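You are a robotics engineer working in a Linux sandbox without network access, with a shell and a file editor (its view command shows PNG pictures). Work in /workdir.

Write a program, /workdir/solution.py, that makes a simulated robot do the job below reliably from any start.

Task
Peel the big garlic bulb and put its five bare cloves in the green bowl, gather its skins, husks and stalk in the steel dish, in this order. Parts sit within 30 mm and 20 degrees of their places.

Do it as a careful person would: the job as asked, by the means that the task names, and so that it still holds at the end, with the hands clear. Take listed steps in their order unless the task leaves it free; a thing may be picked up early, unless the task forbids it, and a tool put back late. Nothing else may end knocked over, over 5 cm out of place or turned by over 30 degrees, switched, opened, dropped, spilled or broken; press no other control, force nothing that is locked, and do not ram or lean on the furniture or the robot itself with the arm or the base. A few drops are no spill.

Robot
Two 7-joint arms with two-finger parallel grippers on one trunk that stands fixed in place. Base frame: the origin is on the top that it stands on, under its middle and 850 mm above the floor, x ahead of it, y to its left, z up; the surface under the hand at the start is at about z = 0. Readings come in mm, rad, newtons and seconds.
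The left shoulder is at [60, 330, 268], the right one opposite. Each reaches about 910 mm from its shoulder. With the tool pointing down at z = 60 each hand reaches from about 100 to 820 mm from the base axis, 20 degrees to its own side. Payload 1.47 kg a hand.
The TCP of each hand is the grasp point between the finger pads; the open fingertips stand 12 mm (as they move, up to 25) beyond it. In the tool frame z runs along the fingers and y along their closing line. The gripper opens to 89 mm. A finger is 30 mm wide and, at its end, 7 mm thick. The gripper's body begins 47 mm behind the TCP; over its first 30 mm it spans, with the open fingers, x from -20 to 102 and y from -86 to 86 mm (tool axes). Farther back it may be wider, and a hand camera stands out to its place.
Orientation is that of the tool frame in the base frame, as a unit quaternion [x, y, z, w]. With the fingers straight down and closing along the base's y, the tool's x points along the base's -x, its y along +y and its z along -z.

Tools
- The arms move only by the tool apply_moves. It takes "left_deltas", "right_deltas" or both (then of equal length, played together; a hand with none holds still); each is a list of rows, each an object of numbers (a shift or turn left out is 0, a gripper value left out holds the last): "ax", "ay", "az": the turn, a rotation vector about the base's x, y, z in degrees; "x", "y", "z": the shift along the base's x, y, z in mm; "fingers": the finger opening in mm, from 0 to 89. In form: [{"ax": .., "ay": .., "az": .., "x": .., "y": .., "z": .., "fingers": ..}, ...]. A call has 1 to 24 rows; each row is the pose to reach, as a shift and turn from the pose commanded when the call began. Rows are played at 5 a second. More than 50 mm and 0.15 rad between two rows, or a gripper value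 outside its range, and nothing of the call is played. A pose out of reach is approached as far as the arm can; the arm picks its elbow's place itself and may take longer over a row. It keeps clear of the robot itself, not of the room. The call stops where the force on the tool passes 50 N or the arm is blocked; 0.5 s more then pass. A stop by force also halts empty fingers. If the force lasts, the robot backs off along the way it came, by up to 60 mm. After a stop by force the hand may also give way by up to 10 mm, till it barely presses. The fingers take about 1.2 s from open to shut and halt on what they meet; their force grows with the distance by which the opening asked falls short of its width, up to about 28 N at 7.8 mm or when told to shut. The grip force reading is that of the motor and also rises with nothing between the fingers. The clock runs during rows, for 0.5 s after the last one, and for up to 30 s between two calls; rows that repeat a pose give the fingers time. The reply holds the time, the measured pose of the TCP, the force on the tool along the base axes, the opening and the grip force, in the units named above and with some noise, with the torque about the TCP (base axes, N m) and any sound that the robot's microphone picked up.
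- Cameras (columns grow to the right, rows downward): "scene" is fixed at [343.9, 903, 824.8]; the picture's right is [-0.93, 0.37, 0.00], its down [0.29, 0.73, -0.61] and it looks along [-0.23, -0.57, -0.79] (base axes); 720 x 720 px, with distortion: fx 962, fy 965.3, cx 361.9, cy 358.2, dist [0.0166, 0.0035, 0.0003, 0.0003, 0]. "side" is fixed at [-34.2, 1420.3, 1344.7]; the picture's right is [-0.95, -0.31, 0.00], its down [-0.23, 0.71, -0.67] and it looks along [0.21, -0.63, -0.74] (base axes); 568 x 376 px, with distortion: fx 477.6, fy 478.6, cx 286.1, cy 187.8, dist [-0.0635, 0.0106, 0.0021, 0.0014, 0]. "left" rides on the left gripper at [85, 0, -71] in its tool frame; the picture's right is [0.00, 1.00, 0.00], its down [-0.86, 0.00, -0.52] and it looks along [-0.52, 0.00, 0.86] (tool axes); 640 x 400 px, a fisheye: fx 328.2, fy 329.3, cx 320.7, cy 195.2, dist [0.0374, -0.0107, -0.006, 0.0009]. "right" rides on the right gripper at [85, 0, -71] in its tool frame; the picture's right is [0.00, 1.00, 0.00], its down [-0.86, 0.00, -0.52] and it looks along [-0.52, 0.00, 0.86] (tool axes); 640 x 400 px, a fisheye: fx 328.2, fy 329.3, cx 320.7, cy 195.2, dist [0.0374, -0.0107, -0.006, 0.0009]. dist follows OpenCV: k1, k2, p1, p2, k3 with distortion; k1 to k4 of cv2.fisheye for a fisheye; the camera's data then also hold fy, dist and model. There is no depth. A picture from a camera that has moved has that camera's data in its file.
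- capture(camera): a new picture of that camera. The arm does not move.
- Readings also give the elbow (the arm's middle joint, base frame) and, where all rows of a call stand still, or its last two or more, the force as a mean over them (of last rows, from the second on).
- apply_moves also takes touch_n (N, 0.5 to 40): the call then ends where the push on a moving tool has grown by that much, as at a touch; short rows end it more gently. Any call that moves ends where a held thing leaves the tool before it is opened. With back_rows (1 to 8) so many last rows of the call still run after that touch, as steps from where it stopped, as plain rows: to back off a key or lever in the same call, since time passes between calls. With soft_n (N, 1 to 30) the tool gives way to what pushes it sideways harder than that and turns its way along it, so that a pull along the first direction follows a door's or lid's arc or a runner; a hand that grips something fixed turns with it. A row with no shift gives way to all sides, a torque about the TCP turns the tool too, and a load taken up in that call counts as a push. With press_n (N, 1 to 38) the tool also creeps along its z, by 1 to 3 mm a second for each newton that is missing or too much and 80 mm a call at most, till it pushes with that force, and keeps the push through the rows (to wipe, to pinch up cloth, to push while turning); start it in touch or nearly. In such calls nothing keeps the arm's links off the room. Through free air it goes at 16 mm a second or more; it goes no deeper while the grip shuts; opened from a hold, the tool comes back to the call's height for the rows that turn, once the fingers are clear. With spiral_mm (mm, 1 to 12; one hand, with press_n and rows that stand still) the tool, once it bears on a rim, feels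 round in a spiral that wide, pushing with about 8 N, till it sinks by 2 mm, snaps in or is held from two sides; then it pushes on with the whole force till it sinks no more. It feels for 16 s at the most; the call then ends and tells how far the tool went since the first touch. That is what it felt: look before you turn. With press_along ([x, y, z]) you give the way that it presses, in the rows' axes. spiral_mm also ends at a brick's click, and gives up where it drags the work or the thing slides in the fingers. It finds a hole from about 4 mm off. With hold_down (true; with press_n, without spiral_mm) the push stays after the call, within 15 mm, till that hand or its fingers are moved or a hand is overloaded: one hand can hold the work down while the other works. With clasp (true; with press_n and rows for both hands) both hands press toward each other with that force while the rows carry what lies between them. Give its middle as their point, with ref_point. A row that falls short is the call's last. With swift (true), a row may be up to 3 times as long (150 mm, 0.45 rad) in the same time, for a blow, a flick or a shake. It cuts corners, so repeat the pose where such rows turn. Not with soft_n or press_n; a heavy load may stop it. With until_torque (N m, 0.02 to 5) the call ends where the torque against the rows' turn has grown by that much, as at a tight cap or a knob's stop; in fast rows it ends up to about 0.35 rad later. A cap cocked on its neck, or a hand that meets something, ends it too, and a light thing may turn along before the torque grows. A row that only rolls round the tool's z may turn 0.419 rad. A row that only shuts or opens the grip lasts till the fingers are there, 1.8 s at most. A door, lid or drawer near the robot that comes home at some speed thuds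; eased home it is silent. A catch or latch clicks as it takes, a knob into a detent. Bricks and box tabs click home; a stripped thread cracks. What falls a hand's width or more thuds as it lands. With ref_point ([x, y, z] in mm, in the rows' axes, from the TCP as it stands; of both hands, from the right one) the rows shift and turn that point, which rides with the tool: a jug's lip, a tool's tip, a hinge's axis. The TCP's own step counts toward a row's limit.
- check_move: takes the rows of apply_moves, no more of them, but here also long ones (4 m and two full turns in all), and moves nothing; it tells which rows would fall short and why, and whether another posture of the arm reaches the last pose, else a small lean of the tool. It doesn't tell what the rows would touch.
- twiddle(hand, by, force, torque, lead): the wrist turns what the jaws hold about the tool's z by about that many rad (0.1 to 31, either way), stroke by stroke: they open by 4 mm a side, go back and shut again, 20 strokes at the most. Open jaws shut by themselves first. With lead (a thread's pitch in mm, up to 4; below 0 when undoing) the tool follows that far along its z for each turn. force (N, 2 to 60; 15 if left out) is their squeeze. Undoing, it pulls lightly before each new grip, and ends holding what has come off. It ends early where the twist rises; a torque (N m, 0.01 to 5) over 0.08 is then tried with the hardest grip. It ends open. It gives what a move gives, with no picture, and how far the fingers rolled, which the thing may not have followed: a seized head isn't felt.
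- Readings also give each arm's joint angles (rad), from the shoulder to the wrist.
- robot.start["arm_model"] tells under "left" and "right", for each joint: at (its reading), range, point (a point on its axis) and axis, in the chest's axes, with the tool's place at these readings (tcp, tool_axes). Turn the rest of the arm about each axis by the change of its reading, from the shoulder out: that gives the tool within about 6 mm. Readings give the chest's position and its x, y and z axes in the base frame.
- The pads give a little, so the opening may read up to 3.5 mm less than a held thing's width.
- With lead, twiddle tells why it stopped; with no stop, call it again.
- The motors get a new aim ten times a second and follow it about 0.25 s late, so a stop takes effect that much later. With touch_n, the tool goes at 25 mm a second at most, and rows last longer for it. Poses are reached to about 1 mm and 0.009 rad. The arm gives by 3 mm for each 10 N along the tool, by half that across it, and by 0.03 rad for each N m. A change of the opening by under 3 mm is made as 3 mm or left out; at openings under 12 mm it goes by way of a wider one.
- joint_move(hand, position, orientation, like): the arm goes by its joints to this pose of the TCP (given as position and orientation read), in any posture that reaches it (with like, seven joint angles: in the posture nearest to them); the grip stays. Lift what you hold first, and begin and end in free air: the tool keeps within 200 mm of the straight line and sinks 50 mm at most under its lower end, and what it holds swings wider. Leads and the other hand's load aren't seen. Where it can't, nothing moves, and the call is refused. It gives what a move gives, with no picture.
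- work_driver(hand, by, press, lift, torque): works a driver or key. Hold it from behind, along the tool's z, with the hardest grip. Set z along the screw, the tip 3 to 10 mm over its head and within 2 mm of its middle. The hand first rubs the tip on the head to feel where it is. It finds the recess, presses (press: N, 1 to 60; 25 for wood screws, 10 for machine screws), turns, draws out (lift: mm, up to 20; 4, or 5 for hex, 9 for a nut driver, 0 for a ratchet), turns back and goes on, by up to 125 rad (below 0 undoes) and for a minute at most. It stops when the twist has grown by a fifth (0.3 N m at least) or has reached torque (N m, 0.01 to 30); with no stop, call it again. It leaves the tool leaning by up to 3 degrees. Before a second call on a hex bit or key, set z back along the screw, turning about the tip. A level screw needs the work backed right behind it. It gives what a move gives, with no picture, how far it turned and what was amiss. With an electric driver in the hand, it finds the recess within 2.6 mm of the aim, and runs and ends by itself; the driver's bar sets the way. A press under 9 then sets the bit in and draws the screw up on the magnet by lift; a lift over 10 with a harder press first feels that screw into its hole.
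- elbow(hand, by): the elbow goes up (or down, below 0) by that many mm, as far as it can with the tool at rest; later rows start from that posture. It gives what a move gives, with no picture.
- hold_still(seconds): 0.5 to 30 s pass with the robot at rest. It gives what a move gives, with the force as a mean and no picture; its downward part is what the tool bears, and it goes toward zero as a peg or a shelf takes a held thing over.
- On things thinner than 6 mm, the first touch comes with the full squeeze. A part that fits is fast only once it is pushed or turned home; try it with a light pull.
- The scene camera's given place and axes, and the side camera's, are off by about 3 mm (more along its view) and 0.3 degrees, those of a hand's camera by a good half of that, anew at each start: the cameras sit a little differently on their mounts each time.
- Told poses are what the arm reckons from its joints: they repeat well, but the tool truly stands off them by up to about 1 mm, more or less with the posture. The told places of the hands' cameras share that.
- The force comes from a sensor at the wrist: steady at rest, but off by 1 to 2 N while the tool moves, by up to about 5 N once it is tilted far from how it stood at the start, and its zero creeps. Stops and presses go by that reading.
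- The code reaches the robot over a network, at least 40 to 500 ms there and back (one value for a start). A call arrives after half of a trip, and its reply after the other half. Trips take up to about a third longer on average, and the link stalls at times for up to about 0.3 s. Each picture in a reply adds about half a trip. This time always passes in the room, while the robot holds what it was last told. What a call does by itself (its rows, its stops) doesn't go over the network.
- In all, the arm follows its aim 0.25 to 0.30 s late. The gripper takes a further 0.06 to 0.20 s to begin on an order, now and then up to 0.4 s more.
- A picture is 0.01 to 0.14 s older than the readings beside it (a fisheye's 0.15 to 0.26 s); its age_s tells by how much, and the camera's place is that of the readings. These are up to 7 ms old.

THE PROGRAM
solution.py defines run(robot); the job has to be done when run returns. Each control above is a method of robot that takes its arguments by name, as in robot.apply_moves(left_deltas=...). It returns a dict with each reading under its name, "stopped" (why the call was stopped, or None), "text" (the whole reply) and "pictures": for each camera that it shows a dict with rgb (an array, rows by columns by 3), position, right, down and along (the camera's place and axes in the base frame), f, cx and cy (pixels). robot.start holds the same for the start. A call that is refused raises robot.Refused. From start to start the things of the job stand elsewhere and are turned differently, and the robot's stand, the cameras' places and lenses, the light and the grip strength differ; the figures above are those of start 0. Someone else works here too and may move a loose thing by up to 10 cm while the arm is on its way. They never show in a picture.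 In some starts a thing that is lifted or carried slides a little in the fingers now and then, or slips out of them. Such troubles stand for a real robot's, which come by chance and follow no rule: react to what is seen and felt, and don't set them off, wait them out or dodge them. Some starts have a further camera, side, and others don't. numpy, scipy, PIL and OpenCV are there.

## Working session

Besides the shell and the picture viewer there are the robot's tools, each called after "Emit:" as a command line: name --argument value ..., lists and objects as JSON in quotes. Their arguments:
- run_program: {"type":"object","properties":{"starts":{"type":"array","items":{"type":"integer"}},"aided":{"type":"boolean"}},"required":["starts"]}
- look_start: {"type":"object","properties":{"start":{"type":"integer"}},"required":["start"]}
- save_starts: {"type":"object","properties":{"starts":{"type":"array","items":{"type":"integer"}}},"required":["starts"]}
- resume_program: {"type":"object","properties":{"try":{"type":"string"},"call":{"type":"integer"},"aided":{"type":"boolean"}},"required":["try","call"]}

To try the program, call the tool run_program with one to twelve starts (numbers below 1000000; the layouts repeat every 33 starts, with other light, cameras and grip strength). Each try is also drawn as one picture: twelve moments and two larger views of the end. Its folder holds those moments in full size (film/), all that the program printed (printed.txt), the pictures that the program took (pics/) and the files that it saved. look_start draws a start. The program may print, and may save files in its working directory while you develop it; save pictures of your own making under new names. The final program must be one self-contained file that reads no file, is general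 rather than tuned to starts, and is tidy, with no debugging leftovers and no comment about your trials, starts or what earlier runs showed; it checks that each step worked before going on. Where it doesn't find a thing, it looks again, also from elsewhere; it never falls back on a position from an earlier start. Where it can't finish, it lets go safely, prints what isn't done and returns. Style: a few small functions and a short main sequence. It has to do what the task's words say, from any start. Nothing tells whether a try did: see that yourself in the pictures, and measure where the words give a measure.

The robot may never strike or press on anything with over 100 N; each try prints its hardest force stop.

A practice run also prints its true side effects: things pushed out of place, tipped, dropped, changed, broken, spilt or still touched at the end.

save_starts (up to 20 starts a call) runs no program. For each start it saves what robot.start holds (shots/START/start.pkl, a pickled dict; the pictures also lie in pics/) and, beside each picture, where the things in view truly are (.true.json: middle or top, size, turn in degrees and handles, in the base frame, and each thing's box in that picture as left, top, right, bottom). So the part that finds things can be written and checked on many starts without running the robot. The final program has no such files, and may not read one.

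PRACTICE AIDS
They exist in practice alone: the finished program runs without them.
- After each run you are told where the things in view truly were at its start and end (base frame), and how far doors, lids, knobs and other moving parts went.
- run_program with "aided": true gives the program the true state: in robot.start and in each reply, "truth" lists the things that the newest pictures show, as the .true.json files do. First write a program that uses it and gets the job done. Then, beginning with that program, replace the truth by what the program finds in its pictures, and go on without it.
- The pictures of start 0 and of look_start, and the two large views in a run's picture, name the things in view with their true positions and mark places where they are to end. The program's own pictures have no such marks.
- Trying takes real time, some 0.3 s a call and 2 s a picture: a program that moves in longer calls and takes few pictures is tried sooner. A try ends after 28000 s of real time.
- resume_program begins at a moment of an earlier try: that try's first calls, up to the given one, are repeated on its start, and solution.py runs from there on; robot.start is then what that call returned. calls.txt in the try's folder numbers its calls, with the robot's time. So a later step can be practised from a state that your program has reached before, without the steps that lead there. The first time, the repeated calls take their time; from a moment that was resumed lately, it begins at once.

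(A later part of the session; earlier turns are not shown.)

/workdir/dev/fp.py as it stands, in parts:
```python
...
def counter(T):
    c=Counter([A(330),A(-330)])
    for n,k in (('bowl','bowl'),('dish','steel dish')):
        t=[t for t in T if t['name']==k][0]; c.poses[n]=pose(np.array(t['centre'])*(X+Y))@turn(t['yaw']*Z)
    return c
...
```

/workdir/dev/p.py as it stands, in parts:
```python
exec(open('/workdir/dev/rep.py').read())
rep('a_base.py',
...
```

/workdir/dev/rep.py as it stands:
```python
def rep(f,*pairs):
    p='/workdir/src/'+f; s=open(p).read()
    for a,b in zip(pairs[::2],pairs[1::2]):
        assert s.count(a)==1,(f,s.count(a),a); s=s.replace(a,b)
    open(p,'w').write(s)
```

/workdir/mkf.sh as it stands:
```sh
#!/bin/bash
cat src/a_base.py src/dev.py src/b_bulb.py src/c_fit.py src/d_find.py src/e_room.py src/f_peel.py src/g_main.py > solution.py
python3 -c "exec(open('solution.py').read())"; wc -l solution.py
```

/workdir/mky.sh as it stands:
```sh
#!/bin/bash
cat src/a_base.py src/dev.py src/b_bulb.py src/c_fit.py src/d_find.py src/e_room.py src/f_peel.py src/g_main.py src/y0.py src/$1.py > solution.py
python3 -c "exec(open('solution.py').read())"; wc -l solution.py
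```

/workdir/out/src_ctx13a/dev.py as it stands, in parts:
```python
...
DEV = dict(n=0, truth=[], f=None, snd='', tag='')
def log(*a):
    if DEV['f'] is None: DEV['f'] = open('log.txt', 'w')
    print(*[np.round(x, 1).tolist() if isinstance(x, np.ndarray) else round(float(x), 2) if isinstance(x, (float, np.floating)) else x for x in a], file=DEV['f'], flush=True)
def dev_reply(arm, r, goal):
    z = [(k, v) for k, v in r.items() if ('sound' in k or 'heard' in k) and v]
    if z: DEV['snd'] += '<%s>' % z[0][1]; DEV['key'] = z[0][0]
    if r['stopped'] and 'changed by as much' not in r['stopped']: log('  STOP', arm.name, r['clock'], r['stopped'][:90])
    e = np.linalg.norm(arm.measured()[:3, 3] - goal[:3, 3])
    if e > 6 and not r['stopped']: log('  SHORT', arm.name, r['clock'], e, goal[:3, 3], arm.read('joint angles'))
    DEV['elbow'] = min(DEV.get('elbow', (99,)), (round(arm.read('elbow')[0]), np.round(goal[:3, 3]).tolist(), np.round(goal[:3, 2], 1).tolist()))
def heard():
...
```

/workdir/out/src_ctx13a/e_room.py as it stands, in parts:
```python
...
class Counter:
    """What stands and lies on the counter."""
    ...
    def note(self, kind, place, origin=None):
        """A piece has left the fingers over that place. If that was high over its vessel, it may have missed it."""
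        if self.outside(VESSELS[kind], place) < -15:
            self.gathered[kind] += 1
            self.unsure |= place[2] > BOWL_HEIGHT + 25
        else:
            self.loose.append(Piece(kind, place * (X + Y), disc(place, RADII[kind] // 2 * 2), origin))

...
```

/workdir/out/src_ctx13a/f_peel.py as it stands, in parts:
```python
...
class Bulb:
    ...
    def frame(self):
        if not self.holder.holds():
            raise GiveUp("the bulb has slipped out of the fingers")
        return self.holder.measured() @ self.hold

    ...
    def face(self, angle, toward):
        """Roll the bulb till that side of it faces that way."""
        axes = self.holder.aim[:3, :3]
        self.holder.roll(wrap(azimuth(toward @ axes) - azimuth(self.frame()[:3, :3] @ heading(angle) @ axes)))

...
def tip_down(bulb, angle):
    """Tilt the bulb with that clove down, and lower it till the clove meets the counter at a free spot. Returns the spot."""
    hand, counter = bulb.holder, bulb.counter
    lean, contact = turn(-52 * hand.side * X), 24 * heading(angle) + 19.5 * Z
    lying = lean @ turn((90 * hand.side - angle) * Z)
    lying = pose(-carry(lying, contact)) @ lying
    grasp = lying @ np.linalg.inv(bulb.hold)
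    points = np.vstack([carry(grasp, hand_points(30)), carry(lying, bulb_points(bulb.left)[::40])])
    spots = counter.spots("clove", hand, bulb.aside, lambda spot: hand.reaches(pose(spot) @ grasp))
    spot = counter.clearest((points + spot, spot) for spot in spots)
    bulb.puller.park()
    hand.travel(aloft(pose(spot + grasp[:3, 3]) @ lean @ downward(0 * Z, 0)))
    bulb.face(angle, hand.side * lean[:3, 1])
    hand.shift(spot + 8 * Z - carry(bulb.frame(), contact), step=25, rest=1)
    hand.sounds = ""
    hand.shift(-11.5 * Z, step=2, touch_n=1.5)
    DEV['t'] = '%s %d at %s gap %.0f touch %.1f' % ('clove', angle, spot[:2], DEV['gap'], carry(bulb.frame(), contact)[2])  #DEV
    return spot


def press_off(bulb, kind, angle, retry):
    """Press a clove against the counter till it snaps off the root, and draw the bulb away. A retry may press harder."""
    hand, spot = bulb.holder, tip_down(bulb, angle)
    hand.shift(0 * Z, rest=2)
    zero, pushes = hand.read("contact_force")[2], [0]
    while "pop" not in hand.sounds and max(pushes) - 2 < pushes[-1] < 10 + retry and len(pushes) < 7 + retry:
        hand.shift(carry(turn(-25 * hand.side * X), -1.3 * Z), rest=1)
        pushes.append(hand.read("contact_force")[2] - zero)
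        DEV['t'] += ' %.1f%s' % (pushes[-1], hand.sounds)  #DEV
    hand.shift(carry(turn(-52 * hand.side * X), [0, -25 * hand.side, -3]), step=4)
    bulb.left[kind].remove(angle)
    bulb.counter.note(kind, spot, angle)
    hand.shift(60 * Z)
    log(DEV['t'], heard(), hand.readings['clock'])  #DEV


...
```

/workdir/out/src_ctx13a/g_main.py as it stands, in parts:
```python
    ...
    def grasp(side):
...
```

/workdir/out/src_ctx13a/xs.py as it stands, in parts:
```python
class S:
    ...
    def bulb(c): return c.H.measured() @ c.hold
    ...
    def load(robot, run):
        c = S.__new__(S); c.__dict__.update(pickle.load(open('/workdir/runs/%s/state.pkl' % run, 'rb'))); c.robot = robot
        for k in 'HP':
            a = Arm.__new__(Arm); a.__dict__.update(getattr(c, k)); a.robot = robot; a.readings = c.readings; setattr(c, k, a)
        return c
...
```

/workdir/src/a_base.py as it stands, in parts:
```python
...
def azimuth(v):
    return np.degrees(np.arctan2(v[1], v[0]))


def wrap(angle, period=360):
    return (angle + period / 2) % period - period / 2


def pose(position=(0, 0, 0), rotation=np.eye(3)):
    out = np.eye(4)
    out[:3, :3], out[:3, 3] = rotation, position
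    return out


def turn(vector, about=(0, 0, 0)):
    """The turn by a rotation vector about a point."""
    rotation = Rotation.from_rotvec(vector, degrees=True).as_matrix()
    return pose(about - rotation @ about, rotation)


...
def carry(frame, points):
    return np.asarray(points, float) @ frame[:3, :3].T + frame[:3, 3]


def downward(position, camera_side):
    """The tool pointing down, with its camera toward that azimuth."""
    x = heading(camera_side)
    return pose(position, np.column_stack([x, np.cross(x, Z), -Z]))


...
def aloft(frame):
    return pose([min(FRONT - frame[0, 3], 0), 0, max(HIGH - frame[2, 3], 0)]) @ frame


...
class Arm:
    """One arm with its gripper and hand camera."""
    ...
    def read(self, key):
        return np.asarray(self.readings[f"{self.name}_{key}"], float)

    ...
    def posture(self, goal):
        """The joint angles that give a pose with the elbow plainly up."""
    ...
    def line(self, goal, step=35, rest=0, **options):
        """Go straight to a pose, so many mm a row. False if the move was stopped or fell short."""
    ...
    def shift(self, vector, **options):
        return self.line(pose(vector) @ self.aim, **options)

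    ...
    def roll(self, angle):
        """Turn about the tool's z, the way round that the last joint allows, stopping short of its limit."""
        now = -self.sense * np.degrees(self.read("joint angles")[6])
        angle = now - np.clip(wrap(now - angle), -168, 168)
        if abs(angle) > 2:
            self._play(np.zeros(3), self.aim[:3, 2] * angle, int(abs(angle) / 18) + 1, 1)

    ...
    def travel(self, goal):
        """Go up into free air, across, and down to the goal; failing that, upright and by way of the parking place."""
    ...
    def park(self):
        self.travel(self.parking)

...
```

```bash
cd /workdir; cat > src/y15.py <<'E'
def run(robot):
    readings = dict(robot.start); counter = Counter([Arm(robot, n, readings) for n in ("left", "right")])
    for arm in sorted(counter.arms, key=lambda arm: -arm.side * arm.aim[1, 3]): arm.park()
    rng = np.random.default_rng(1)
    for hand in counter.arms:
        for trial in range(3):
            hand.travel(pose([350, 0, 112]) @ turn(-30 * hand.side * X) @ pose(-26 * Z) @ turn(-90 * hand.side * Z) @ downward(82 * Z, 90 * hand.side))
            lean = turn(-52 * hand.side * X); a0 = rng.uniform(-180, 180)
            for k, spot in enumerate([(340, -110 - 60 * trial), (400, -70 - 60 * trial), (340, -30), (400, 0), (350, 50)]):
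                g = np.array([spot[0], (spot[1] + 15) * hand.side, 120.0]); J = lambda: np.round(hand.read('joint angles'), 1).tolist()
                try:
                    hand.travel(aloft(pose(g) @ lean @ downward(0 * Z, 0))); a = J()
                    hand.roll(wrap(a0 + 72 * k)); b = J(); hand.shift(g - hand.aim[:3, 3], step=25); log(spot, a, b, '->', J()); hand.shift(20 * Z)
                except GiveUp as e: log('GIVEUP', J())
        hand.park()
E
./mky.sh y15
```

```text
1423 solution.py
```

Emit:
run_program --starts '[6616]' --aided true

```text
start 6616: the program ran to its end; ended at 276 s after 178 calls; force stops 0; side effects: none; picture: runs/115_start6616/film.png
truly, at the start (base frame, mm): bowl middle [227.0, 394.0, 34.0], turned 20.0 degrees; steel dish middle [191.0, -39.0, 30.0], turned -96.0 degrees; purple garlic husk middle [176.0, 214.0, 38.0], turned 57.0 degrees; purple garlic husk middle [160.0, 206.0, 38.0], turned 57.0 degrees; purple garlic husk middle [159.0, 188.0, 38.0], turned 57.0 degrees; purple garlic husk middle [179.0, 178.0, 38.0], turned 57.0 degrees; purple garlic husk middle [193.0, 200.0, 38.0], turned 57.0 degrees; big garlic skin middle [182.0, 210.0, 32.0], turned 57.0 degrees; big garlic skin middle [165.0, 184.0, 32.0], turned 57.0 degrees; big garlic stalk middle [173.0, 197.0, 52.0], turned 57.0 degrees; little garlic board middle [173.0, 197.0, 4.0], turned 57.0 degrees
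truly, at the end (base frame, mm): bowl middle [227.0, 394.0, 34.0], turned 20.0 degrees; steel dish middle [191.0, -39.0, 30.0], turned -96.0 degrees; purple garlic husk middle [176.0, 214.0, 38.0], turned 57.0 degrees; purple garlic husk middle [160.0, 206.0, 38.0], turned 57.0 degrees; purple garlic husk middle [159.0, 188.0, 38.0], turned 57.0 degrees; purple garlic husk middle [179.0, 178.0, 38.0], turned 57.0 degrees; purple garlic husk middle [193.0, 200.0, 38.0], turned 57.0 degrees; big garlic skin middle [182.0, 210.0, 32.0], turned 57.0 degrees; big garlic skin middle [165.0, 184.0, 32.0], turned 57.0 degrees; big garlic stalk middle [173.0, 197.0, 52.0], turned 57.0 degrees; garlic bulb middle [151.0, -550.0, 27.0], turned 79.0 degrees; garlic skin middle [162.0, -550.0, 16.0], turned 79.0 degrees; garlic skin middle [159.0, -539.0, 16.0], turned 79.0 degrees; garlic skin middle [153.0, -559.0, 16.0], turned 79.0 degrees; garlic skin middle [144.0, -537.0, 16.0], turned 79.0 degrees; wooden board middle [350.0, -820.0, 11.0], turned 94.0 degrees
```

```bash
cd /workdir; cat runs/115_start6616/log.txt
```

```text
(340, -110) [0.9, -0.1, -0.0, 2.4, 1.6, 0.5, -0.4] [0.9, -0.1, -0.0, 2.4, 1.5, 0.5, -0.5] -> [0.9, 0.1, 0.0, 2.4, 1.8, 0.6, -0.9]
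(400, -70) [0.8, -0.1, -0.1, 2.4, 1.4, 0.6, -0.5] [0.8, -0.1, -0.0, 2.4, 1.4, 0.6, -1.8] -> [0.7, 0.2, -0.1, 2.4, 1.6, 0.7, -2.1]
(340, -30) [0.7, -0.3, -0.0, 2.6, 1.4, 0.7, -0.5] [0.7, -0.3, -0.0, 2.6, 1.4, 0.7, -2.9] -> [2.2, -0.9, -1.6, 2.8, 0.3, -0.1, -2.4]
(400, 0) [0.5, -0.2, 0.0, 2.6, 1.3, 0.8, -0.5] [0.4, -0.2, 0.1, 2.6, 1.4, 0.8, 1.9] -> [0.4, 0.1, 0.1, 2.5, 1.5, 0.8, 1.6]
(350, 50) [0.4, -0.4, -0.0, 2.7, 1.2, 0.9, -0.5] [0.3, -0.4, 0.0, 2.7, 1.3, 0.9, 0.7] -> [0.4, -0.1, 0.0, 2.7, 1.5, 0.8, 0.3]
(340, -170) [0.9, 0.1, 0.1, 2.3, 1.6, 0.5, -0.4] [0.8, 0.1, 0.1, 2.3, 1.6, 0.5, 2.9] -> [0.9, 0.3, 0.0, 2.2, 1.9, 0.5, 2.6]
(400, -130) [0.8, 0.0, 0.0, 2.3, 1.5, 0.6, -0.4] [0.8, 0.0, 0.1, 2.3, 1.5, 0.6, 1.8] -> [0.7, 0.3, 0.0, 2.2, 1.7, 0.6, 1.5]
(340, -30) [0.7, -0.3, 0.0, 2.6, 1.4, 0.7, -0.5] [0.7, -0.3, 0.0, 2.6, 1.4, 0.7, 0.5] -> [0.7, -0.0, 0.0, 2.6, 1.7, 0.7, 0.1]
(400, 0) [0.5, -0.2, 0.0, 2.6, 1.3, 0.8, -0.5] [0.5, -0.2, -0.0, 2.6, 1.3, 0.8, -0.8] -> [0.5, 0.1, -0.0, 2.5, 1.5, 0.8, -1.1]
(350, 50) [0.4, -0.4, 0.0, 2.7, 1.3, 0.9, -0.5] [0.5, -0.4, -0.1, 2.7, 1.2, 0.8, -2.1] -> [0.5, -0.1, -0.1, 2.7, 1.5, 0.8, -2.4]
(340, -230) [1.0, 0.2, 0.0, 2.1, 1.6, 0.4, -0.3] [1.0, 0.2, 0.1, 2.1, 1.6, 0.4, 1.9] -> [1.0, 0.4, 0.0, 2.1, 1.9, 0.4, 1.6]
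(400, -190) [0.9, 0.2, 0.0, 2.1, 1.5, 0.5, -0.4] [0.9, 0.2, 0.1, 2.1, 1.5, 0.5, 0.6] -> [0.8, 0.4, 0.1, 2.1, 1.7, 0.5, 0.4]
(340, -30) [0.7, -0.3, -0.0, 2.6, 1.4, 0.7, -0.5] [0.7, -0.3, -0.0, 2.6, 1.4, 0.7, -0.7] -> [0.7, -0.0, -0.0, 2.6, 1.7, 0.7, -1.1]
(400, 0) [0.5, -0.2, 0.0, 2.6, 1.3, 0.8, -0.5] [0.6, -0.2, -0.0, 2.6, 1.3, 0.8, -2.0] -> [0.5, 0.1, -0.1, 2.5, 1.5, 0.8, -2.3]
(350, 50) [0.4, -0.4, -0.0, 2.7, 1.2, 0.9, -0.5] [0.2, -0.4, 0.2, 2.7, 1.3, 0.9, 2.9] -> [0.2, -0.1, 0.2, 2.7, 1.5, 0.8, 2.6]
(340, -110) [0.9, -0.1, 0.0, 2.4, 1.6, 0.5, -0.5] [0.8, -0.1, 0.0, 2.4, 1.6, 0.5, 2.4] -> [0.8, 0.1, 0.0, 2.4, 1.8, 0.6, 2.0]
(400, -70) [0.7, -0.1, 0.0, 2.4, 1.4, 0.7, -0.5] [0.7, -0.1, 0.0, 2.4, 1.4, 0.7, -2.7] -> [0.7, 0.2, 0.0, 2.4, 1.6, 0.7, -3.0]
(340, -30) [0.7, -0.3, 0.0, 2.6, 1.4, 0.7, -0.5] [0.7, -0.3, -0.0, 2.6, 1.4, 0.7, -1.4] -> [0.7, -0.0, -0.0, 2.6, 1.7, 0.7, -1.8]
(400, 0) [0.5, -0.2, 0.0, 2.6, 1.3, 0.8, -0.5] [0.5, -0.2, 0.0, 2.6, 1.3, 0.8, -0.2] -> [0.5, 0.1, -0.0, 2.5, 1.5, 0.8, -0.5]
(350, 50) [0.4, -0.4, -0.0, 2.7, 1.3, 0.9, -0.5] [0.3, -0.4, 0.1, 2.7, 1.3, 0.9, 1.0] -> [0.3, -0.1, 0.1, 2.7, 1.5, 0.8, 0.7]
(340, -170) [0.9, 0.1, 0.1, 2.3, 1.6, 0.5, -0.4] [0.9, 0.1, 0.1, 2.3, 1.6, 0.5, -1.6] -> [0.9, 0.3, 0.0, 2.2, 1.9, 0.5, -1.9]
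(400, -130) [0.8, 0.0, -0.0, 2.3, 1.5, 0.6, -0.4] [0.8, 0.0, -0.0, 2.3, 1.5, 0.6, -0.3] -> [0.8, 0.3, -0.0, 2.2, 1.7, 0.6, -0.6]
(340, -30) [0.7, -0.3, 0.0, 2.6, 1.4, 0.7, -0.5] [0.6, -0.3, 0.0, 2.6, 1.4, 0.7, 0.9] -> [0.6, -0.0, 0.0, 2.6, 1.7, 0.7, 0.5]
(400, 0) [0.5, -0.2, 0.0, 2.6, 1.3, 0.8, -0.5] [0.4, -0.2, 0.1, 2.6, 1.3, 0.8, 2.1] -> [0.4, 0.1, 0.1, 2.5, 1.5, 0.8, 1.8]
(350, 50) [0.4, -0.4, -0.0, 2.7, 1.2, 0.9, -0.5] [0.6, -0.4, -0.2, 2.7, 1.2, 0.8, -2.9] -> [1.8, -0.6, -1.3, 2.8, 1.1, 0.3, -3.1]
(340, -230) [1.0, 0.2, 0.0, 2.1, 1.6, 0.4, -0.3] [1.0, 0.2, 0.1, 2.1, 1.6, 0.4, -0.8] -> [1.0, 0.4, 0.1, 2.1, 1.9, 0.4, -1.2]
(400, -190) [0.9, 0.2, 0.0, 2.1, 1.5, 0.5, -0.4] [0.9, 0.2, 0.0, 2.1, 1.5, 0.5, 0.4] -> [0.8, 0.4, 0.0, 2.1, 1.7, 0.5, 0.1]
(340, -30) [0.7, -0.3, -0.0, 2.6, 1.4, 0.7, -0.5] [0.7, -0.3, 0.0, 2.6, 1.4, 0.7, 1.6] -> [0.7, -0.0, 0.0, 2.6, 1.7, 0.7, 1.2]
(400, 0) [0.5, -0.2, -0.0, 2.6, 1.3, 0.8, -0.5] [0.4, -0.2, 0.1, 2.6, 1.3, 0.8, 2.8] -> [0.4, 0.1, 0.1, 2.5, 1.5, 0.8, 2.5]
(350, 50) [0.4, -0.4, -0.0, 2.7, 1.2, 0.9, -0.5] [0.5, -0.4, -0.1, 2.7, 1.2, 0.8, -2.2] -> [0.6, -0.1, -0.1, 2.7, 1.5, 0.8, -2.6]
```

```bash
cd /workdir; cat > dev/ik3.py <<'E'
import pickle,time
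exec(open('/workdir/src/a_base.py').read())
S=pickle.load(open('/workdir/shots/16/start.pkl','rb'))
for name in ('left','right'):
    a=Arm(None,name,dict(S))
    for x,y in ((340,300),(400,150),(340,0),(340,-150),(200,-50)):
        g=pose([x,y*a.side,60])@turn(-52*a.side*X)@downward(0*Z,0)
        lo,hi=(np.degrees(a.posture(f)[6]) for f in (g,aloft(g)))
        cams=[(g@turn(a.sense*(j-lo)*Z))[:3,0].round(1).tolist() for j in (135,168,-168)]
        print(name,x,y,round(lo),round(hi),cams)
E
python3 dev/ik3.py
```

```text
left 340 300 -68 -48 [[-0.9, -0.2, 0.3], [-0.6, -0.5, 0.7], [-0.2, -0.6, 0.8]]
left 400 150 -61 -35 [[-1.0, -0.2, 0.2], [-0.7, -0.5, 0.6], [-0.3, -0.6, 0.8]]
left 340 0 -62 -27 [[-1.0, -0.2, 0.2], [-0.6, -0.5, 0.6], [-0.3, -0.6, 0.8]]
left 340 -150 -55 -24 [[-1.0, -0.1, 0.1], [-0.7, -0.4, 0.5], [-0.4, -0.6, 0.7]]
left 200 -50 -73 -24 [[-0.9, -0.3, 0.4], [-0.5, -0.5, 0.7], [-0.1, -0.6, 0.8]]
right 340 300 -68 -48 [[-0.9, 0.2, 0.3], [-0.6, 0.5, 0.7], [-0.2, 0.6, 0.8]]
right 400 150 -61 -35 [[-1.0, 0.2, 0.2], [-0.7, 0.5, 0.6], [-0.3, 0.6, 0.8]]
right 340 0 -62 -27 [[-1.0, 0.2, 0.2], [-0.6, 0.5, 0.6], [-0.3, 0.6, 0.8]]
right 340 -150 -55 -24 [[-1.0, 0.1, 0.1], [-0.7, 0.4, 0.5], [-0.4, 0.6, 0.7]]
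right 200 -50 -73 -24 [[-0.9, 0.3, 0.4], [-0.5, 0.5, 0.7], [-0.1, 0.6, 0.8]]
```

```bash
cd /workdir; python3 - <<'E'
exec(open('/workdir/dev/rep.py').read())
rep('f_peel.py','''    """Tilt the bulb with that clove down, and lower it till the clove meets the counter at a free spot. Returns the spot."""''',
'''    """Tilt the bulb with that clove down, and lower it till the clove meets the counter at a free spot.
    Returns the spot, and the hand's pose high over it."""''',
'''    hand.travel(aloft(pose(spot + grasp[:3, 3]) @ lean @ downward(0 * Z, 0)))
    bulb.face(angle, hand.side * lean[:3, 1])
    hand.shift(spot + 8 * Z - carry(bulb.frame(), contact), step=25, rest=1)
''','''    low = pose(spot + grasp[:3, 3]) @ lean @ downward(0 * Z, 0)
    hand.travel(aloft(low))
    # The last joint winds on as the arm sinks. With the camera uppermost it is near its limit, so it is wound first.
    wind = hand.sense * np.degrees(hand.posture(low) - hand.read("joint angles"))[6] * (grasp[2, 0] > 0)
    bulb.face(angle + wind, hand.side * lean[:3, 1])
    above, goal = hand.aim, hand.aim @ turn(-wind * Z)
    hand.line(pose(spot + 8 * Z - carry(goal @ bulb.hold, contact)) @ goal, step=25, rest=1)
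''',
'''carry(bulb.frame(), contact)[2])  #DEV
    return spot
''','''carry(bulb.frame(), contact)[2])  #DEV
    DEV['t'] += ' off %.0f J%s' % (wrap(azimuth(-Z @ bulb.frame()[:3, :3]) - angle), np.round(hand.read('joint angles')[[2, 5, 6]], 1))  #DEV
    return spot, above
''',
'''    hand, spot = bulb.holder, tip_down(bulb, angle)
''','''    hand, (spot, above) = bulb.holder, tip_down(bulb, angle)
''',
'''    bulb.counter.note(kind, spot, angle)
    hand.shift(60 * Z)
''','''    bulb.counter.note(kind, spot, angle)
    hand.line(above, step=25)
''')
rep('dev.py','''    DEV['elbow'] = min(''','''    q = arm.read('joint angles'); odd = abs(q[2]) > 0.9 or q[5] < 0.2 or abs(q[6]) > 3.02
    if odd and not DEV.get('odd' + arm.name): log('  ODD', arm.name, r['clock'], q, goal[:3, 3], goal[:3, 2])
    DEV['odd' + arm.name] = odd
    DEV['elbow'] = min(''')
E
./mkf.sh; cat dev/fl.sh
```

```text
1385 solution.py
#!/bin/bash
# short log of full runs: only what is unusual
for d in runs/$1*; do echo == $d; grep -v "fit\|^regrip\|^search\|^bulb\|^foreign \[\]" $d/log.txt | sed -e 's/  */ /g' -e 's/ -\?0\.[0-6]\( -\?0\.[0-6]\)\{7\}/ free/' | grep -v "^ put True [12][0-9]\|^ lay.* [12][0-9][.0-9]* True\|^pick.*clear [12][0-9] z 2[5-7].. gap\|^ look [0-9]* \([a-z]*\) \[[^]]*\] \1 \[[^]]*\] \[[^]]*\] ( *\1 [0-9]*)$\|free.* True up s. h. c.$\|^inspect.*\[\]$\|^clove.*gap [12][0-9] .*pop <pop> [0-9.]*$" | sed -e 's/CLAMP g[0-9.]* \[[^]]*\]/CL/' -e 's/ up s. h. c.//' -e 's/\.0\b//g' | cut -c1-${2:-170}; done
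```

Emit:
run_program --starts '[6616,6609,6612,6613,6615,6626]' --aided true

```text
start 6616: the program ran to its end; ended at 1416 s after 893 calls; force stops 0; side effects: none; picture: runs/116_start6616/film.png
truly, at the start (base frame, mm): bowl middle [227.0, 394.0, 34.0], turned 20.0 degrees; steel dish middle [191.0, -39.0, 30.0], turned -96.0 degrees; purple garlic husk middle [176.0, 214.0, 38.0], turned 57.0 degrees; purple garlic husk middle [160.0, 206.0, 38.0], turned 57.0 degrees; purple garlic husk middle [159.0, 188.0, 38.0], turned 57.0 degrees; purple garlic husk middle [179.0, 178.0, 38.0], turned 57.0 degrees; purple garlic husk middle [193.0, 200.0, 38.0], turned 57.0 degrees; big garlic skin middle [182.0, 210.0, 32.0], turned 57.0 degrees; big garlic skin middle [165.0, 184.0, 32.0], turned 57.0 degrees; big garlic stalk middle [173.0, 197.0, 52.0], turned 57.0 degrees; little garlic board middle [173.0, 197.0, 4.0], turned 57.0 degrees
truly, at the end (base frame, mm): bowl middle [227.0, 394.0, 34.0], turned 20.0 degrees; big garlic clove middle [248.0, 403.0, 15.0], turned 171.0 degrees; big garlic clove middle [224.0, 382.0, 19.0], turned 128.0 degrees; big garlic clove middle [225.0, 407.0, 15.0], turned 133.0 degrees; big garlic clove middle [207.0, 394.0, 9.0], turned -131.0 degrees; big garlic clove middle [243.0, 376.0, 13.0], turned -25.0 degrees; steel dish middle [191.0, -39.0, 30.0], turned -96.0 degrees; purple garlic husk middle [150.0, -76.0, 12.0], turned 18.0 degrees; purple garlic husk middle [218.0, -39.0, 14.0], turned -171.0 degrees; purple garlic husk middle [233.0, 10.0, 15.0], turned -3.0 degrees; purple garlic husk middle [160.0, 17.0, 17.0], turned -4.0 degrees; purple garlic husk middle [136.0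, -30.0, 14.0], turned 159.0 degrees; big garlic skin middle [194.0, -97.0, 19.0], turned -56.0 degrees; big garlic skin middle [184.0, -42.0, 18.0], turned -153.0 degrees; big garlic stalk middle [232.0, 20.0, 11.0], turned 105.0 degrees; garlic bulb middle [151.0, -550.0, 27.0], turned 79.0 degrees
truly, parts that move: right pantry cupboard door turns from 0 (shut) to 90 (open) degrees: 0 at the start, 0 to 0 on the way, 0 at the end
Not known to be in the dish: 1 stalk(s).

start 6609: the program ran to its end; ended at 6565 s after 3264 calls; force stops 0; side effects: none; picture: runs/116_start6609/film.png
truly, at the start (base frame, mm): bowl middle [217.0, -211.0, 34.0], turned -115.0 degrees; steel dish middle [254.0, 211.0, 30.0], turned 60.0 degrees; purple garlic husk middle [239.0, -25.0, 38.0], turned -78.0 degrees; purple garlic husk middle [245.0, -8.0, 38.0], turned -78.0 degrees; purple garlic husk middle [233.0, 6.0, 38.0], turned -78.0 degrees; purple garlic husk middle [212.0, -2.0, 38.0], turned -78.0 degrees; purple garlic husk middle [217.0, -27.0, 38.0], turned -78.0 degrees; big garlic skin middle [232.0, -27.0, 32.0], turned -78.0 degrees; big garlic skin middle [226.0, 4.0, 32.0], turned -78.0 degrees; big garlic stalk middle [229.0, -11.0, 52.0], turned -78.0 degrees; little garlic board middle [229.0, -11.0, 4.0], turned -78.0 degrees
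truly, at the end (base frame, mm): bowl middle [217.0, -211.0, 34.0], turned -115.0 degrees; big garlic clove middle [386.0, 107.0, 11.0], turned -97.0 degrees; big garlic clove middle [222.0, -219.0, 10.0], turned -151.0 degrees; big garlic clove middle [215.0, -204.0, 22.0], turned 105.0 degrees; big garlic clove middle [230.0, -191.0, 14.0], turned -112.0 degrees; steel dish middle [254.0, 211.0, 30.0], turned 60.0 degrees; purple garlic husk middle [216.0, 229.0, 15.0], turned 90.0 degrees; purple garlic husk middle [271.0, 209.0, 13.0], turned 92.0 degrees; purple garlic husk middle [324.0, 207.0, 23.0], turned -180.0 degrees; purple garlic husk middle [181.0, 186.0, 14.0], turned -7.0 degrees; purple garlic husk middle [268.0, 200.0, 10.0], turned -163.0 degrees; big garlic skin middle [231.0, 174.0, 19.0], turned 46.0 degrees; big garlic skin middle [285.0, 245.0, 18.0], turned -99.0 degrees; big garlic stalk middle [226.0, 255.0, 11.0], turned 168.0 degrees; little garlic board middle [221.0, -13.0, 4.0], turned -81.0 degrees; garlic bulb middle [261.0, 763.0, 27.0], turned -116.0 degrees
Not known to be in the bowl: 1 clove(s).

start 6612: the program ran to its end; ended at 1403 s after 779 calls; force stops 0; side effects: none; picture: runs/116_start6612/film.png
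truly, at the start (base frame, mm): bowl middle [253.0, -304.0, 34.0], turned -46.0 degrees; steel dish middle [186.0, 115.0, 30.0], turned -58.0 degrees; purple garlic husk middle [212.0, -118.0, 38.0], turned -86.0 degrees; purple garlic husk middle [221.0, -101.0, 38.0], turned -86.0 degrees; purple garlic husk middle [210.0, -86.0, 38.0], turned -86.0 degrees; purple garlic husk middle [189.0, -91.0, 38.0], turned -86.0 degrees; purple garlic husk middle [191.0, -117.0, 38.0], turned -86.0 degrees; big garlic skin middle [206.0, -118.0, 32.0], turned -86.0 degrees; big garlic skin middle [203.0, -87.0, 32.0], turned -86.0 degrees; big garlic stalk middle [204.0, -103.0, 52.0], turned -86.0 degrees; little garlic board middle [204.0, -103.0, 4.0], turned -86.0 degrees
truly, at the end (base frame, mm): bowl middle [253.0, -304.0, 34.0], turned -46.0 degrees; big garlic clove middle [277.0, -297.0, 12.0], turned 88.0 degrees; big garlic clove middle [261.0, -302.0, 20.0], turned 128.0 degrees; big garlic clove middle [278.0, -319.0, 16.0], turned 94.0 degrees; big garlic clove middle [243.0, -309.0, 13.0], turned -64.0 degrees; big garlic clove middle [247.0, -285.0, 13.0], turned 141.0 degrees; steel dish middle [186.0, 115.0, 30.0], turned -58.0 degrees; purple garlic husk middle [161.0, 91.0, 15.0], turned 64.0 degrees; purple garlic husk middle [197.0, 188.0, 13.0], turned -134.0 degrees; purple garlic husk middle [236.0, 140.0, 15.0], turned 84.0 degrees; purple garlic husk middle [180.0, 44.0, 16.0], turned 56.0 degrees; purple garlic husk middle [167.0, 121.0, 16.0], turned -70.0 degrees; big garlic skin middle [221.0, 100.0, 17.0], turned 30.0 degrees; big garlic skin middle [147.0, 150.0, 19.0], turned 36.0 degrees; big garlic stalk middle [217.0, 122.0, 12.0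], turned -143.0 degrees; garlic bulb middle [271.0, 641.0, 27.0], turned -114.0 degrees

start 6613: the program ran to its end; ended at 1784 s after 900 calls; force stops 0; side effects: none; picture: runs/116_start6613/film.png
truly, at the start (base frame, mm): bowl middle [247.0, -265.0, 34.0], turned 140.0 degrees; steel dish middle [244.0, 222.0, 30.0], turned -118.0 degrees; purple garlic husk middle [142.0, -23.0, 38.0], turned -98.0 degrees; purple garlic husk middle [153.0, -9.0, 38.0], turned -98.0 degrees; purple garlic husk middle [146.0, 8.0, 38.0], turned -98.0 degrees; purple garlic husk middle [124.0, 8.0, 38.0], turned -98.0 degrees; purple garlic husk middle [121.0, -17.0, 38.0], turned -98.0 degrees; big garlic skin middle [135.0, -22.0, 32.0], turned -98.0 degrees; big garlic skin middle [139.0, 9.0, 32.0], turned -98.0 degrees; big garlic stalk middle [137.0, -7.0, 52.0], turned -98.0 degrees; little garlic board middle [137.0, -7.0, 4.0], turned -98.0 degrees
truly, at the end (base frame, mm): bowl middle [247.0, -265.0, 34.0], turned 140.0 degrees; big garlic clove middle [250.0, -270.0, 19.0], turned 101.0 degrees; big garlic clove middle [271.0, -272.0, 15.0], turned -166.0 degrees; big garlic clove middle [232.0, -291.0, 12.0], turned 112.0 degrees; big garlic clove middle [233.0, -257.0, 14.0], turned -129.0 degrees; big garlic clove middle [253.0, -250.0, 16.0], turned -67.0 degrees; steel dish middle [244.0, 222.0, 30.0], turned -118.0 degrees; purple garlic husk middle [213.0, 230.0, 15.0], turned 14.0 degrees; purple garlic husk middle [248.0, 224.0, 13.0], turned 56.0 degrees; purple garlic husk middle [282.0, 237.0, 21.0], turned 127.0 degrees; purple garlic husk middle [179.0, 195.0, 14.0], turned 9.0 degrees; purple garlic husk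 middle [241.0, 288.0, 17.0], turned 89.0 degrees; big garlic skin middle [223.0, 188.0, 19.0], turned 40.0 degrees; big garlic skin middle [258.0, 249.0, 19.0], turned 72.0 degrees; big garlic stalk middle [245.0, 198.0, 11.0], turned 59.0 degrees; garlic bulb middle [285.0, 741.0, 27.0], turned -79.0 degrees

start 6615: the program ran to its end; ended at 1121 s after 640 calls; force stops 0; side effects: big husk is still touched; picture: runs/116_start6615/film.png
truly, at the start (base frame, mm): bowl middle [274.0, -206.0, 34.0], turned -96.0 degrees; big garlic clove middle [171.0, 0.0, 26.0], turned -73.0 degrees; steel dish middle [234.0, 200.0, 30.0], turned -108.0 degrees; purple garlic husk middle [180.0, -29.0, 38.0], turned -73.0 degrees; purple garlic husk middle [184.0, -11.0, 38.0], turned -73.0 degrees; purple garlic husk middle [171.0, 1.0, 38.0], turned -73.0 degrees; purple garlic husk middle [151.0, -8.0, 38.0], turned -73.0 degrees; purple garlic husk middle [158.0, -33.0, 38.0], turned -73.0 degrees; big garlic skin middle [173.0, -31.0, 32.0], turned -73.0 degrees; big garlic skin middle [164.0, -1.0, 32.0], turned -73.0 degrees; big garlic stalk middle [169.0, -16.0, 52.0], turned -73.0 degrees; little garlic board middle [169.0, -16.0, 4.0], turned -73.0 degrees
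truly, at the end (base frame, mm): bowl middle [274.0, -206.0, 34.0], turned -96.0 degrees; big garlic clove middle [284.0, -207.0, 10.0], turned -67.0 degrees; big garlic clove middle [266.0, -181.0, 14.0], turned 139.0 degrees; big garlic clove middle [257.0, -217.0, 15.0], turned -26.0 degrees; big garlic clove middle [285.0, -235.0, 18.0], turned -74.0 degrees; big garlic clove middle [289.0, -178.0, 9.0], turned 175.0 degrees; steel dish middle [234.0, 200.0, 30.0], turned -108.0 degrees; purple garlic husk middle [400.0, 171.0, 11.0], turned -103.0 degrees; purple garlic husk middle [399.0, 240.0, 10.0], turned -107.0 degrees; purple garlic husk middle [266.0, 529.0, 289.0], turned 116.0 degrees; purple garlic husk middle [350.0, 50.0, 13.0], turned 55.0 degrees; purple garlic husk middle [399.0, 102.0, 13.0], turned 104.0 degrees; big garlic skin middle [208.0, 166.0, 19.0], turned 30.0 degrees; big garlic skin middle [247.0, 230.0, 19.0], turned 83.0 degrees; big garlic stalk middle [313.0, -16.0, 7.0], turned -130.0 degrees; garlic skin middle [254.0, 708.0, 16.0], turned -100.0 degrees
Not done: a husk clings to a finger.
Not known to be in the dish: 5 husk(s).
Not known to be in the dish: 1 stalk(s).

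start 6626: the program ran to its end; ended at 1541 s after 822 calls; force stops 0; side effects: none; picture: runs/116_start6626/film.png
truly, at the start (base frame, mm): bowl middle [207.0, -108.0, 34.0], turned -146.0 degrees; steel dish middle [253.0, 428.0, 30.0], turned -132.0 degrees; purple garlic husk middle [223.0, 174.0, 38.0], turned -108.0 degrees; purple garlic husk middle [237.0, 186.0, 38.0], turned -108.0 degrees; purple garlic husk middle [233.0, 204.0, 38.0], turned -108.0 degrees; purple garlic husk middle [211.0, 208.0, 38.0], turned -108.0 degrees; purple garlic husk middle [203.0, 184.0, 38.0], turned -108.0 degrees; big garlic skin middle [217.0, 176.0, 32.0], turned -108.0 degrees; big garlic skin middle [226.0, 206.0, 32.0], turned -108.0 degrees; big garlic stalk middle [221.0, 191.0, 52.0], turned -108.0 degrees; little garlic board middle [221.0, 191.0, 4.0], turned -108.0 degrees
truly, at the end (base frame, mm): bowl middle [207.0, -108.0, 34.0], turned -146.0 degrees; big garlic clove middle [196.0, -102.0, 15.0], turned -63.0 degrees; big garlic clove middle [203.0, -112.0, 22.0], turned -94.0 degrees; big garlic clove middle [218.0, -122.0, 10.0], turned -83.0 degrees; big garlic clove middle [225.0, -97.0, 14.0], turned 128.0 degrees; big garlic clove middle [196.0, -136.0, 16.0], turned -94.0 degrees; steel dish middle [253.0, 428.0, 30.0], turned -132.0 degrees; purple garlic husk middle [307.0, 412.0, 12.0], turned -138.0 degrees; purple garlic husk middle [257.0, 455.0, 13.0], turned -36.0 degrees; purple garlic husk middle [268.0, 409.0, 12.0], turned -44.0 degrees; purple garlic husk middle [228.0, 457.0, 17.0], turned -55.0 degrees; purple garlic husk middle [181.0, 426.0, 14.0], turned 126.0 degrees; big garlic skin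 middle [267.0, 365.0, 18.0], turned -47.0 degrees; big garlic skin middle [299.0, 449.0, 25.0], turned -118.0 degrees; big garlic stalk middle [252.0, 414.0, 11.0], turned 133.0 degrees; mortar middle [248.0, -712.0, 45.0], turned -90.0 degrees
```

```bash
cd /workdir; for s in 6616 6615 6612 6613 6626; do dev/fl.sh 116_start$s 190; done
```

```text
== runs/116_start6616
skin 0 | g18.9 v-0.2 -0.1 1 f0.2 B o<pop> AGAIN
skin 180 | g18.3 v-0.3 -0.1 1.2 f0.4 B o AGAIN
skin 180 | g18.3<pop> v0.6 0.1 0.8<snap> f0.4 B o AGAIN
skin 180 | g18.9 v-0.2 1.2 f0.6 B o AGAIN
skin 180 | g18.3<pop> v0.7 -0.2 -0.3 0.8<snap> f0.6 B o<pop> AGAIN
husk 162 | g8.7<pop> v-0.1 0.5 0.4 1.7<snap> f0.6 B o CL o AGAIN
husk 90 | g8.7 v-0.3 0.1 1.1 f0.7 B o CL o AGAIN
joint_move refused left [375, -15.5, 200] [0, -0.8, -0.6] [329.9, -45.7, 200] it found no way there; nothing moved
stalk at [400, 50] gap 18.08 way -89.45 touch 0.09
stock [('skin', [400, -480]), ('husk', [370, -410]), ('husk', [400, -340]), ('stalk', [400, 50]), ('husk', [359, -215]), ('husk', [410, -269]), ('husk', [409, -176]), ('stalk', [445, 50]), (
pick skin right open 69 clear 1 z 26.2 gap 31.3
 look 123 stalk [400, 50] 
 look 127 stalk [445, 50] 
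stock [] {'clove': 5, 'skin': 2, 'husk': 5, 'stalk': 0}
 look 135 stalk [190, -90] 
 look 139 stalk [370, -90] 
 look 143 stalk [190, -270] 
 look 147 stalk [370, -270] 
 look 151 stalk [190, -450] skin [-39, -98] [1088, 33, 31] ( bulb 2)
 look 155 stalk [370, -450] 
 look 159 stalk [190, 90] 
 look 163 stalk [370, 90] 
 look 167 stalk [190, 270] 
 look 171 stalk [370, 270] 
 look 175 stalk [190, 450] 
 look 179 stalk [370, 450] 
DONE 1415.7 elbow (-82, [350, -400, 330], [0.1, 0, -1])
== runs/116_start6615
 locate bulb [164, -14] 0.2 last [174, -10] true [169, -16]
clove 306 at [ 400. -350.] gap 16 touch 1.9 off -11 J[0.1 1.2 2.9] <pop> 591.6
stalk at [310, -30] gap 11.93 way -39.8 touch 0.8
 look 80 skin [151, 380] 
stock [('skin', [400, 480]), ('skin', [370, 400]), ('husk', [400, 330]), ('husk', [400, 240]), ('husk', [400, 170]), ('husk', [400, 100]), ('husk', [359, 45]), ('stalk', [310, -13])] {'clove
 wipe 35 
 wipe -35 
 wipe 35 
 wipe -35 
GIVEUP a husk clings to a finger 1105.1
== runs/116_start6612
foreign [('skin', [268, 644])]
husk 306 | g8.9<pop> v0.2 0.1 0 -0.1 -0 1.6<snap> f0 B o CL o AGAIN
clove 162 at [330. 10.] gap 15 touch -0.1 off -1 J[0.1 0.7 1. ] <pop> 598.9
inspect clove [(18, 0), (90, 0), (162, 0), (234, 1), (234, 0.91), (234, 1), (234, 0.9), (306, 0.11)] [234]
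clove 234 at [400. -40.] gap 10 touch -2.5 off -1 J[0.1 0.8 2.3] 2.2 4.1 6.2 7.9 9.7 11.3 718.3
stalk at [400, -140] gap 15.4 way -20.83 touch 1.24
stock [('skin', [400, 480]), ('skin', [370, 400]), ('husk', [400, 330]), ('husk', [360, 270]), ('husk', [400, 210]), ('husk', [330, 180]), ('stalk', [400, -140]), ('husk', [411, 134])] {'clo
stock [] {'clove': 5, 'skin': 2, 'husk': 5, 'stalk': 1}
DONE 1402.5 elbow (-83, [350, -400, 330], [0.1, 0, -1])
== runs/116_start6613
foreign [('skin', [183, 400])]
skin 0 | g18.9 v0 0 0.1 1.4 f-0.4 B o AGAIN
skin 180 | g18.9<pop> v0.2 0.2 1<snap> f-0.4 B o AGAIN
husk 90 | g8.8 v-1 -0.2 -0.1 1.2 f0.1 B o CL o AGAIN
husk 18 | g8.8 v0.1 0.4 0.3 1.6 f-0.4 B<pop> o CL <snap> o AGAIN
husk 234 | g8.8<pop> v0.1 0.1 0.3 0.8 f-0.4 B o CL <snap> o AGAIN
husk 234 | g8.8<pop> v0.1 0.2 1.5 f-0.4 B o CL <snap> o AGAIN
husk 234 | g8.8<pop> v0.1 0 1.2 f-0.4 B o CL <snap> o AGAIN
clove 18 at [400. 30.] gap 11 touch 0.4 off -1 J[-0. 0.8 -2.3] <pop> 856.5
clove 90 at [350. -10.] gap 14 touch -0.7 off -1 J[-0. 0.8 -1.1] <pop> 872.8
clove 162 at [400. -40.] gap 20 touch -0.9 off 1 J[0.1 0.8 0.2] <pop> 888
clove 306 at [350. -70.] gap 13 touch 0.2 off -0 J[0.2 0.8 2.6] <pop> 927
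inspect clove [(18, 0.99), (18, 0.99), (18, 0.96), (18, 0.99), (90, 0.64), (90, 0.45), (90, 0), (162, 0), (234, 0), (306, 0.25)] [18]
clove 18 at [400. 30.] gap 14 touch -4.1 off -0 J[-0. 0.8 -2.3] 0.8 2.7 5 7.5 8.7 10 10.6 1027.4
stalk at [270, -90] gap 20 way 138.81 touch 0.68
 locate bowl [252, -266] 0.83 last [250, -266] true [247, -265]
stock [('skin', [400, 480]), ('skin', [370, 400]), ('husk', [400, 330]), ('husk', [400, 190]), ('husk', [400, 120]), ('stalk', [275, -90]), ('husk', [357, 62]), ('husk', [299, 22])] {'clove'
stock [] {'clove': 5, 'skin': 2, 'husk': 5, 'stalk': 1}
DONE 1784.1 elbow (-83, [345, 324, 300], [-0, -0, -1])
== runs/116_start6626
 locate bulb [224, 186] 0.14 last [224, 192] true [221, 191]
skin 180 | g18.5 v-0.3 free True <pop>
clove 90 at [380. 10.] gap 13 touch -0.8 off -0 J[-0. 0.8 -0.5] <pop> 627.9
inspect clove [(18, 0.78), (18, 1), (18, 0.98), (18, 0.91), (90, 1), (90, 1), (90, 0.98), (90, 0.85), (162, 0.46), (162, 0.23), (234, 0), (306, 0.05)] [18, 90]
clove 18 at [360. 70.] gap 12 touch -3.3 off 0 J[-0. 0.7 -1.8] 0.3 1.7 4.8 7.6 9.3 11.8 798.4
clove 90 at [ 380. -130.] gap 12 touch -3.7 off -1 J[ 0.1 0.9 -0.6] 0.4 2.2 6.2 7.9 8.6 11 820.4
stalk at [400, -210] gap 20 way -30.55 touch 0.35
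stock [('skin', [400, 350]), ('skin', [370, 270]), ('husk', [400, 200]), ('husk', [340, 160]), ('husk', [230, 70]), ('stalk', [400, -210]), ('husk', [310, 99]), ('husk', [408, 114])] {'clove
stock [] {'clove': 5, 'skin': 2, 'husk': 5, 'stalk': 1}
DONE 1540.6 elbow (-83, [345, -321, 300], [-0, -0, -1])
```

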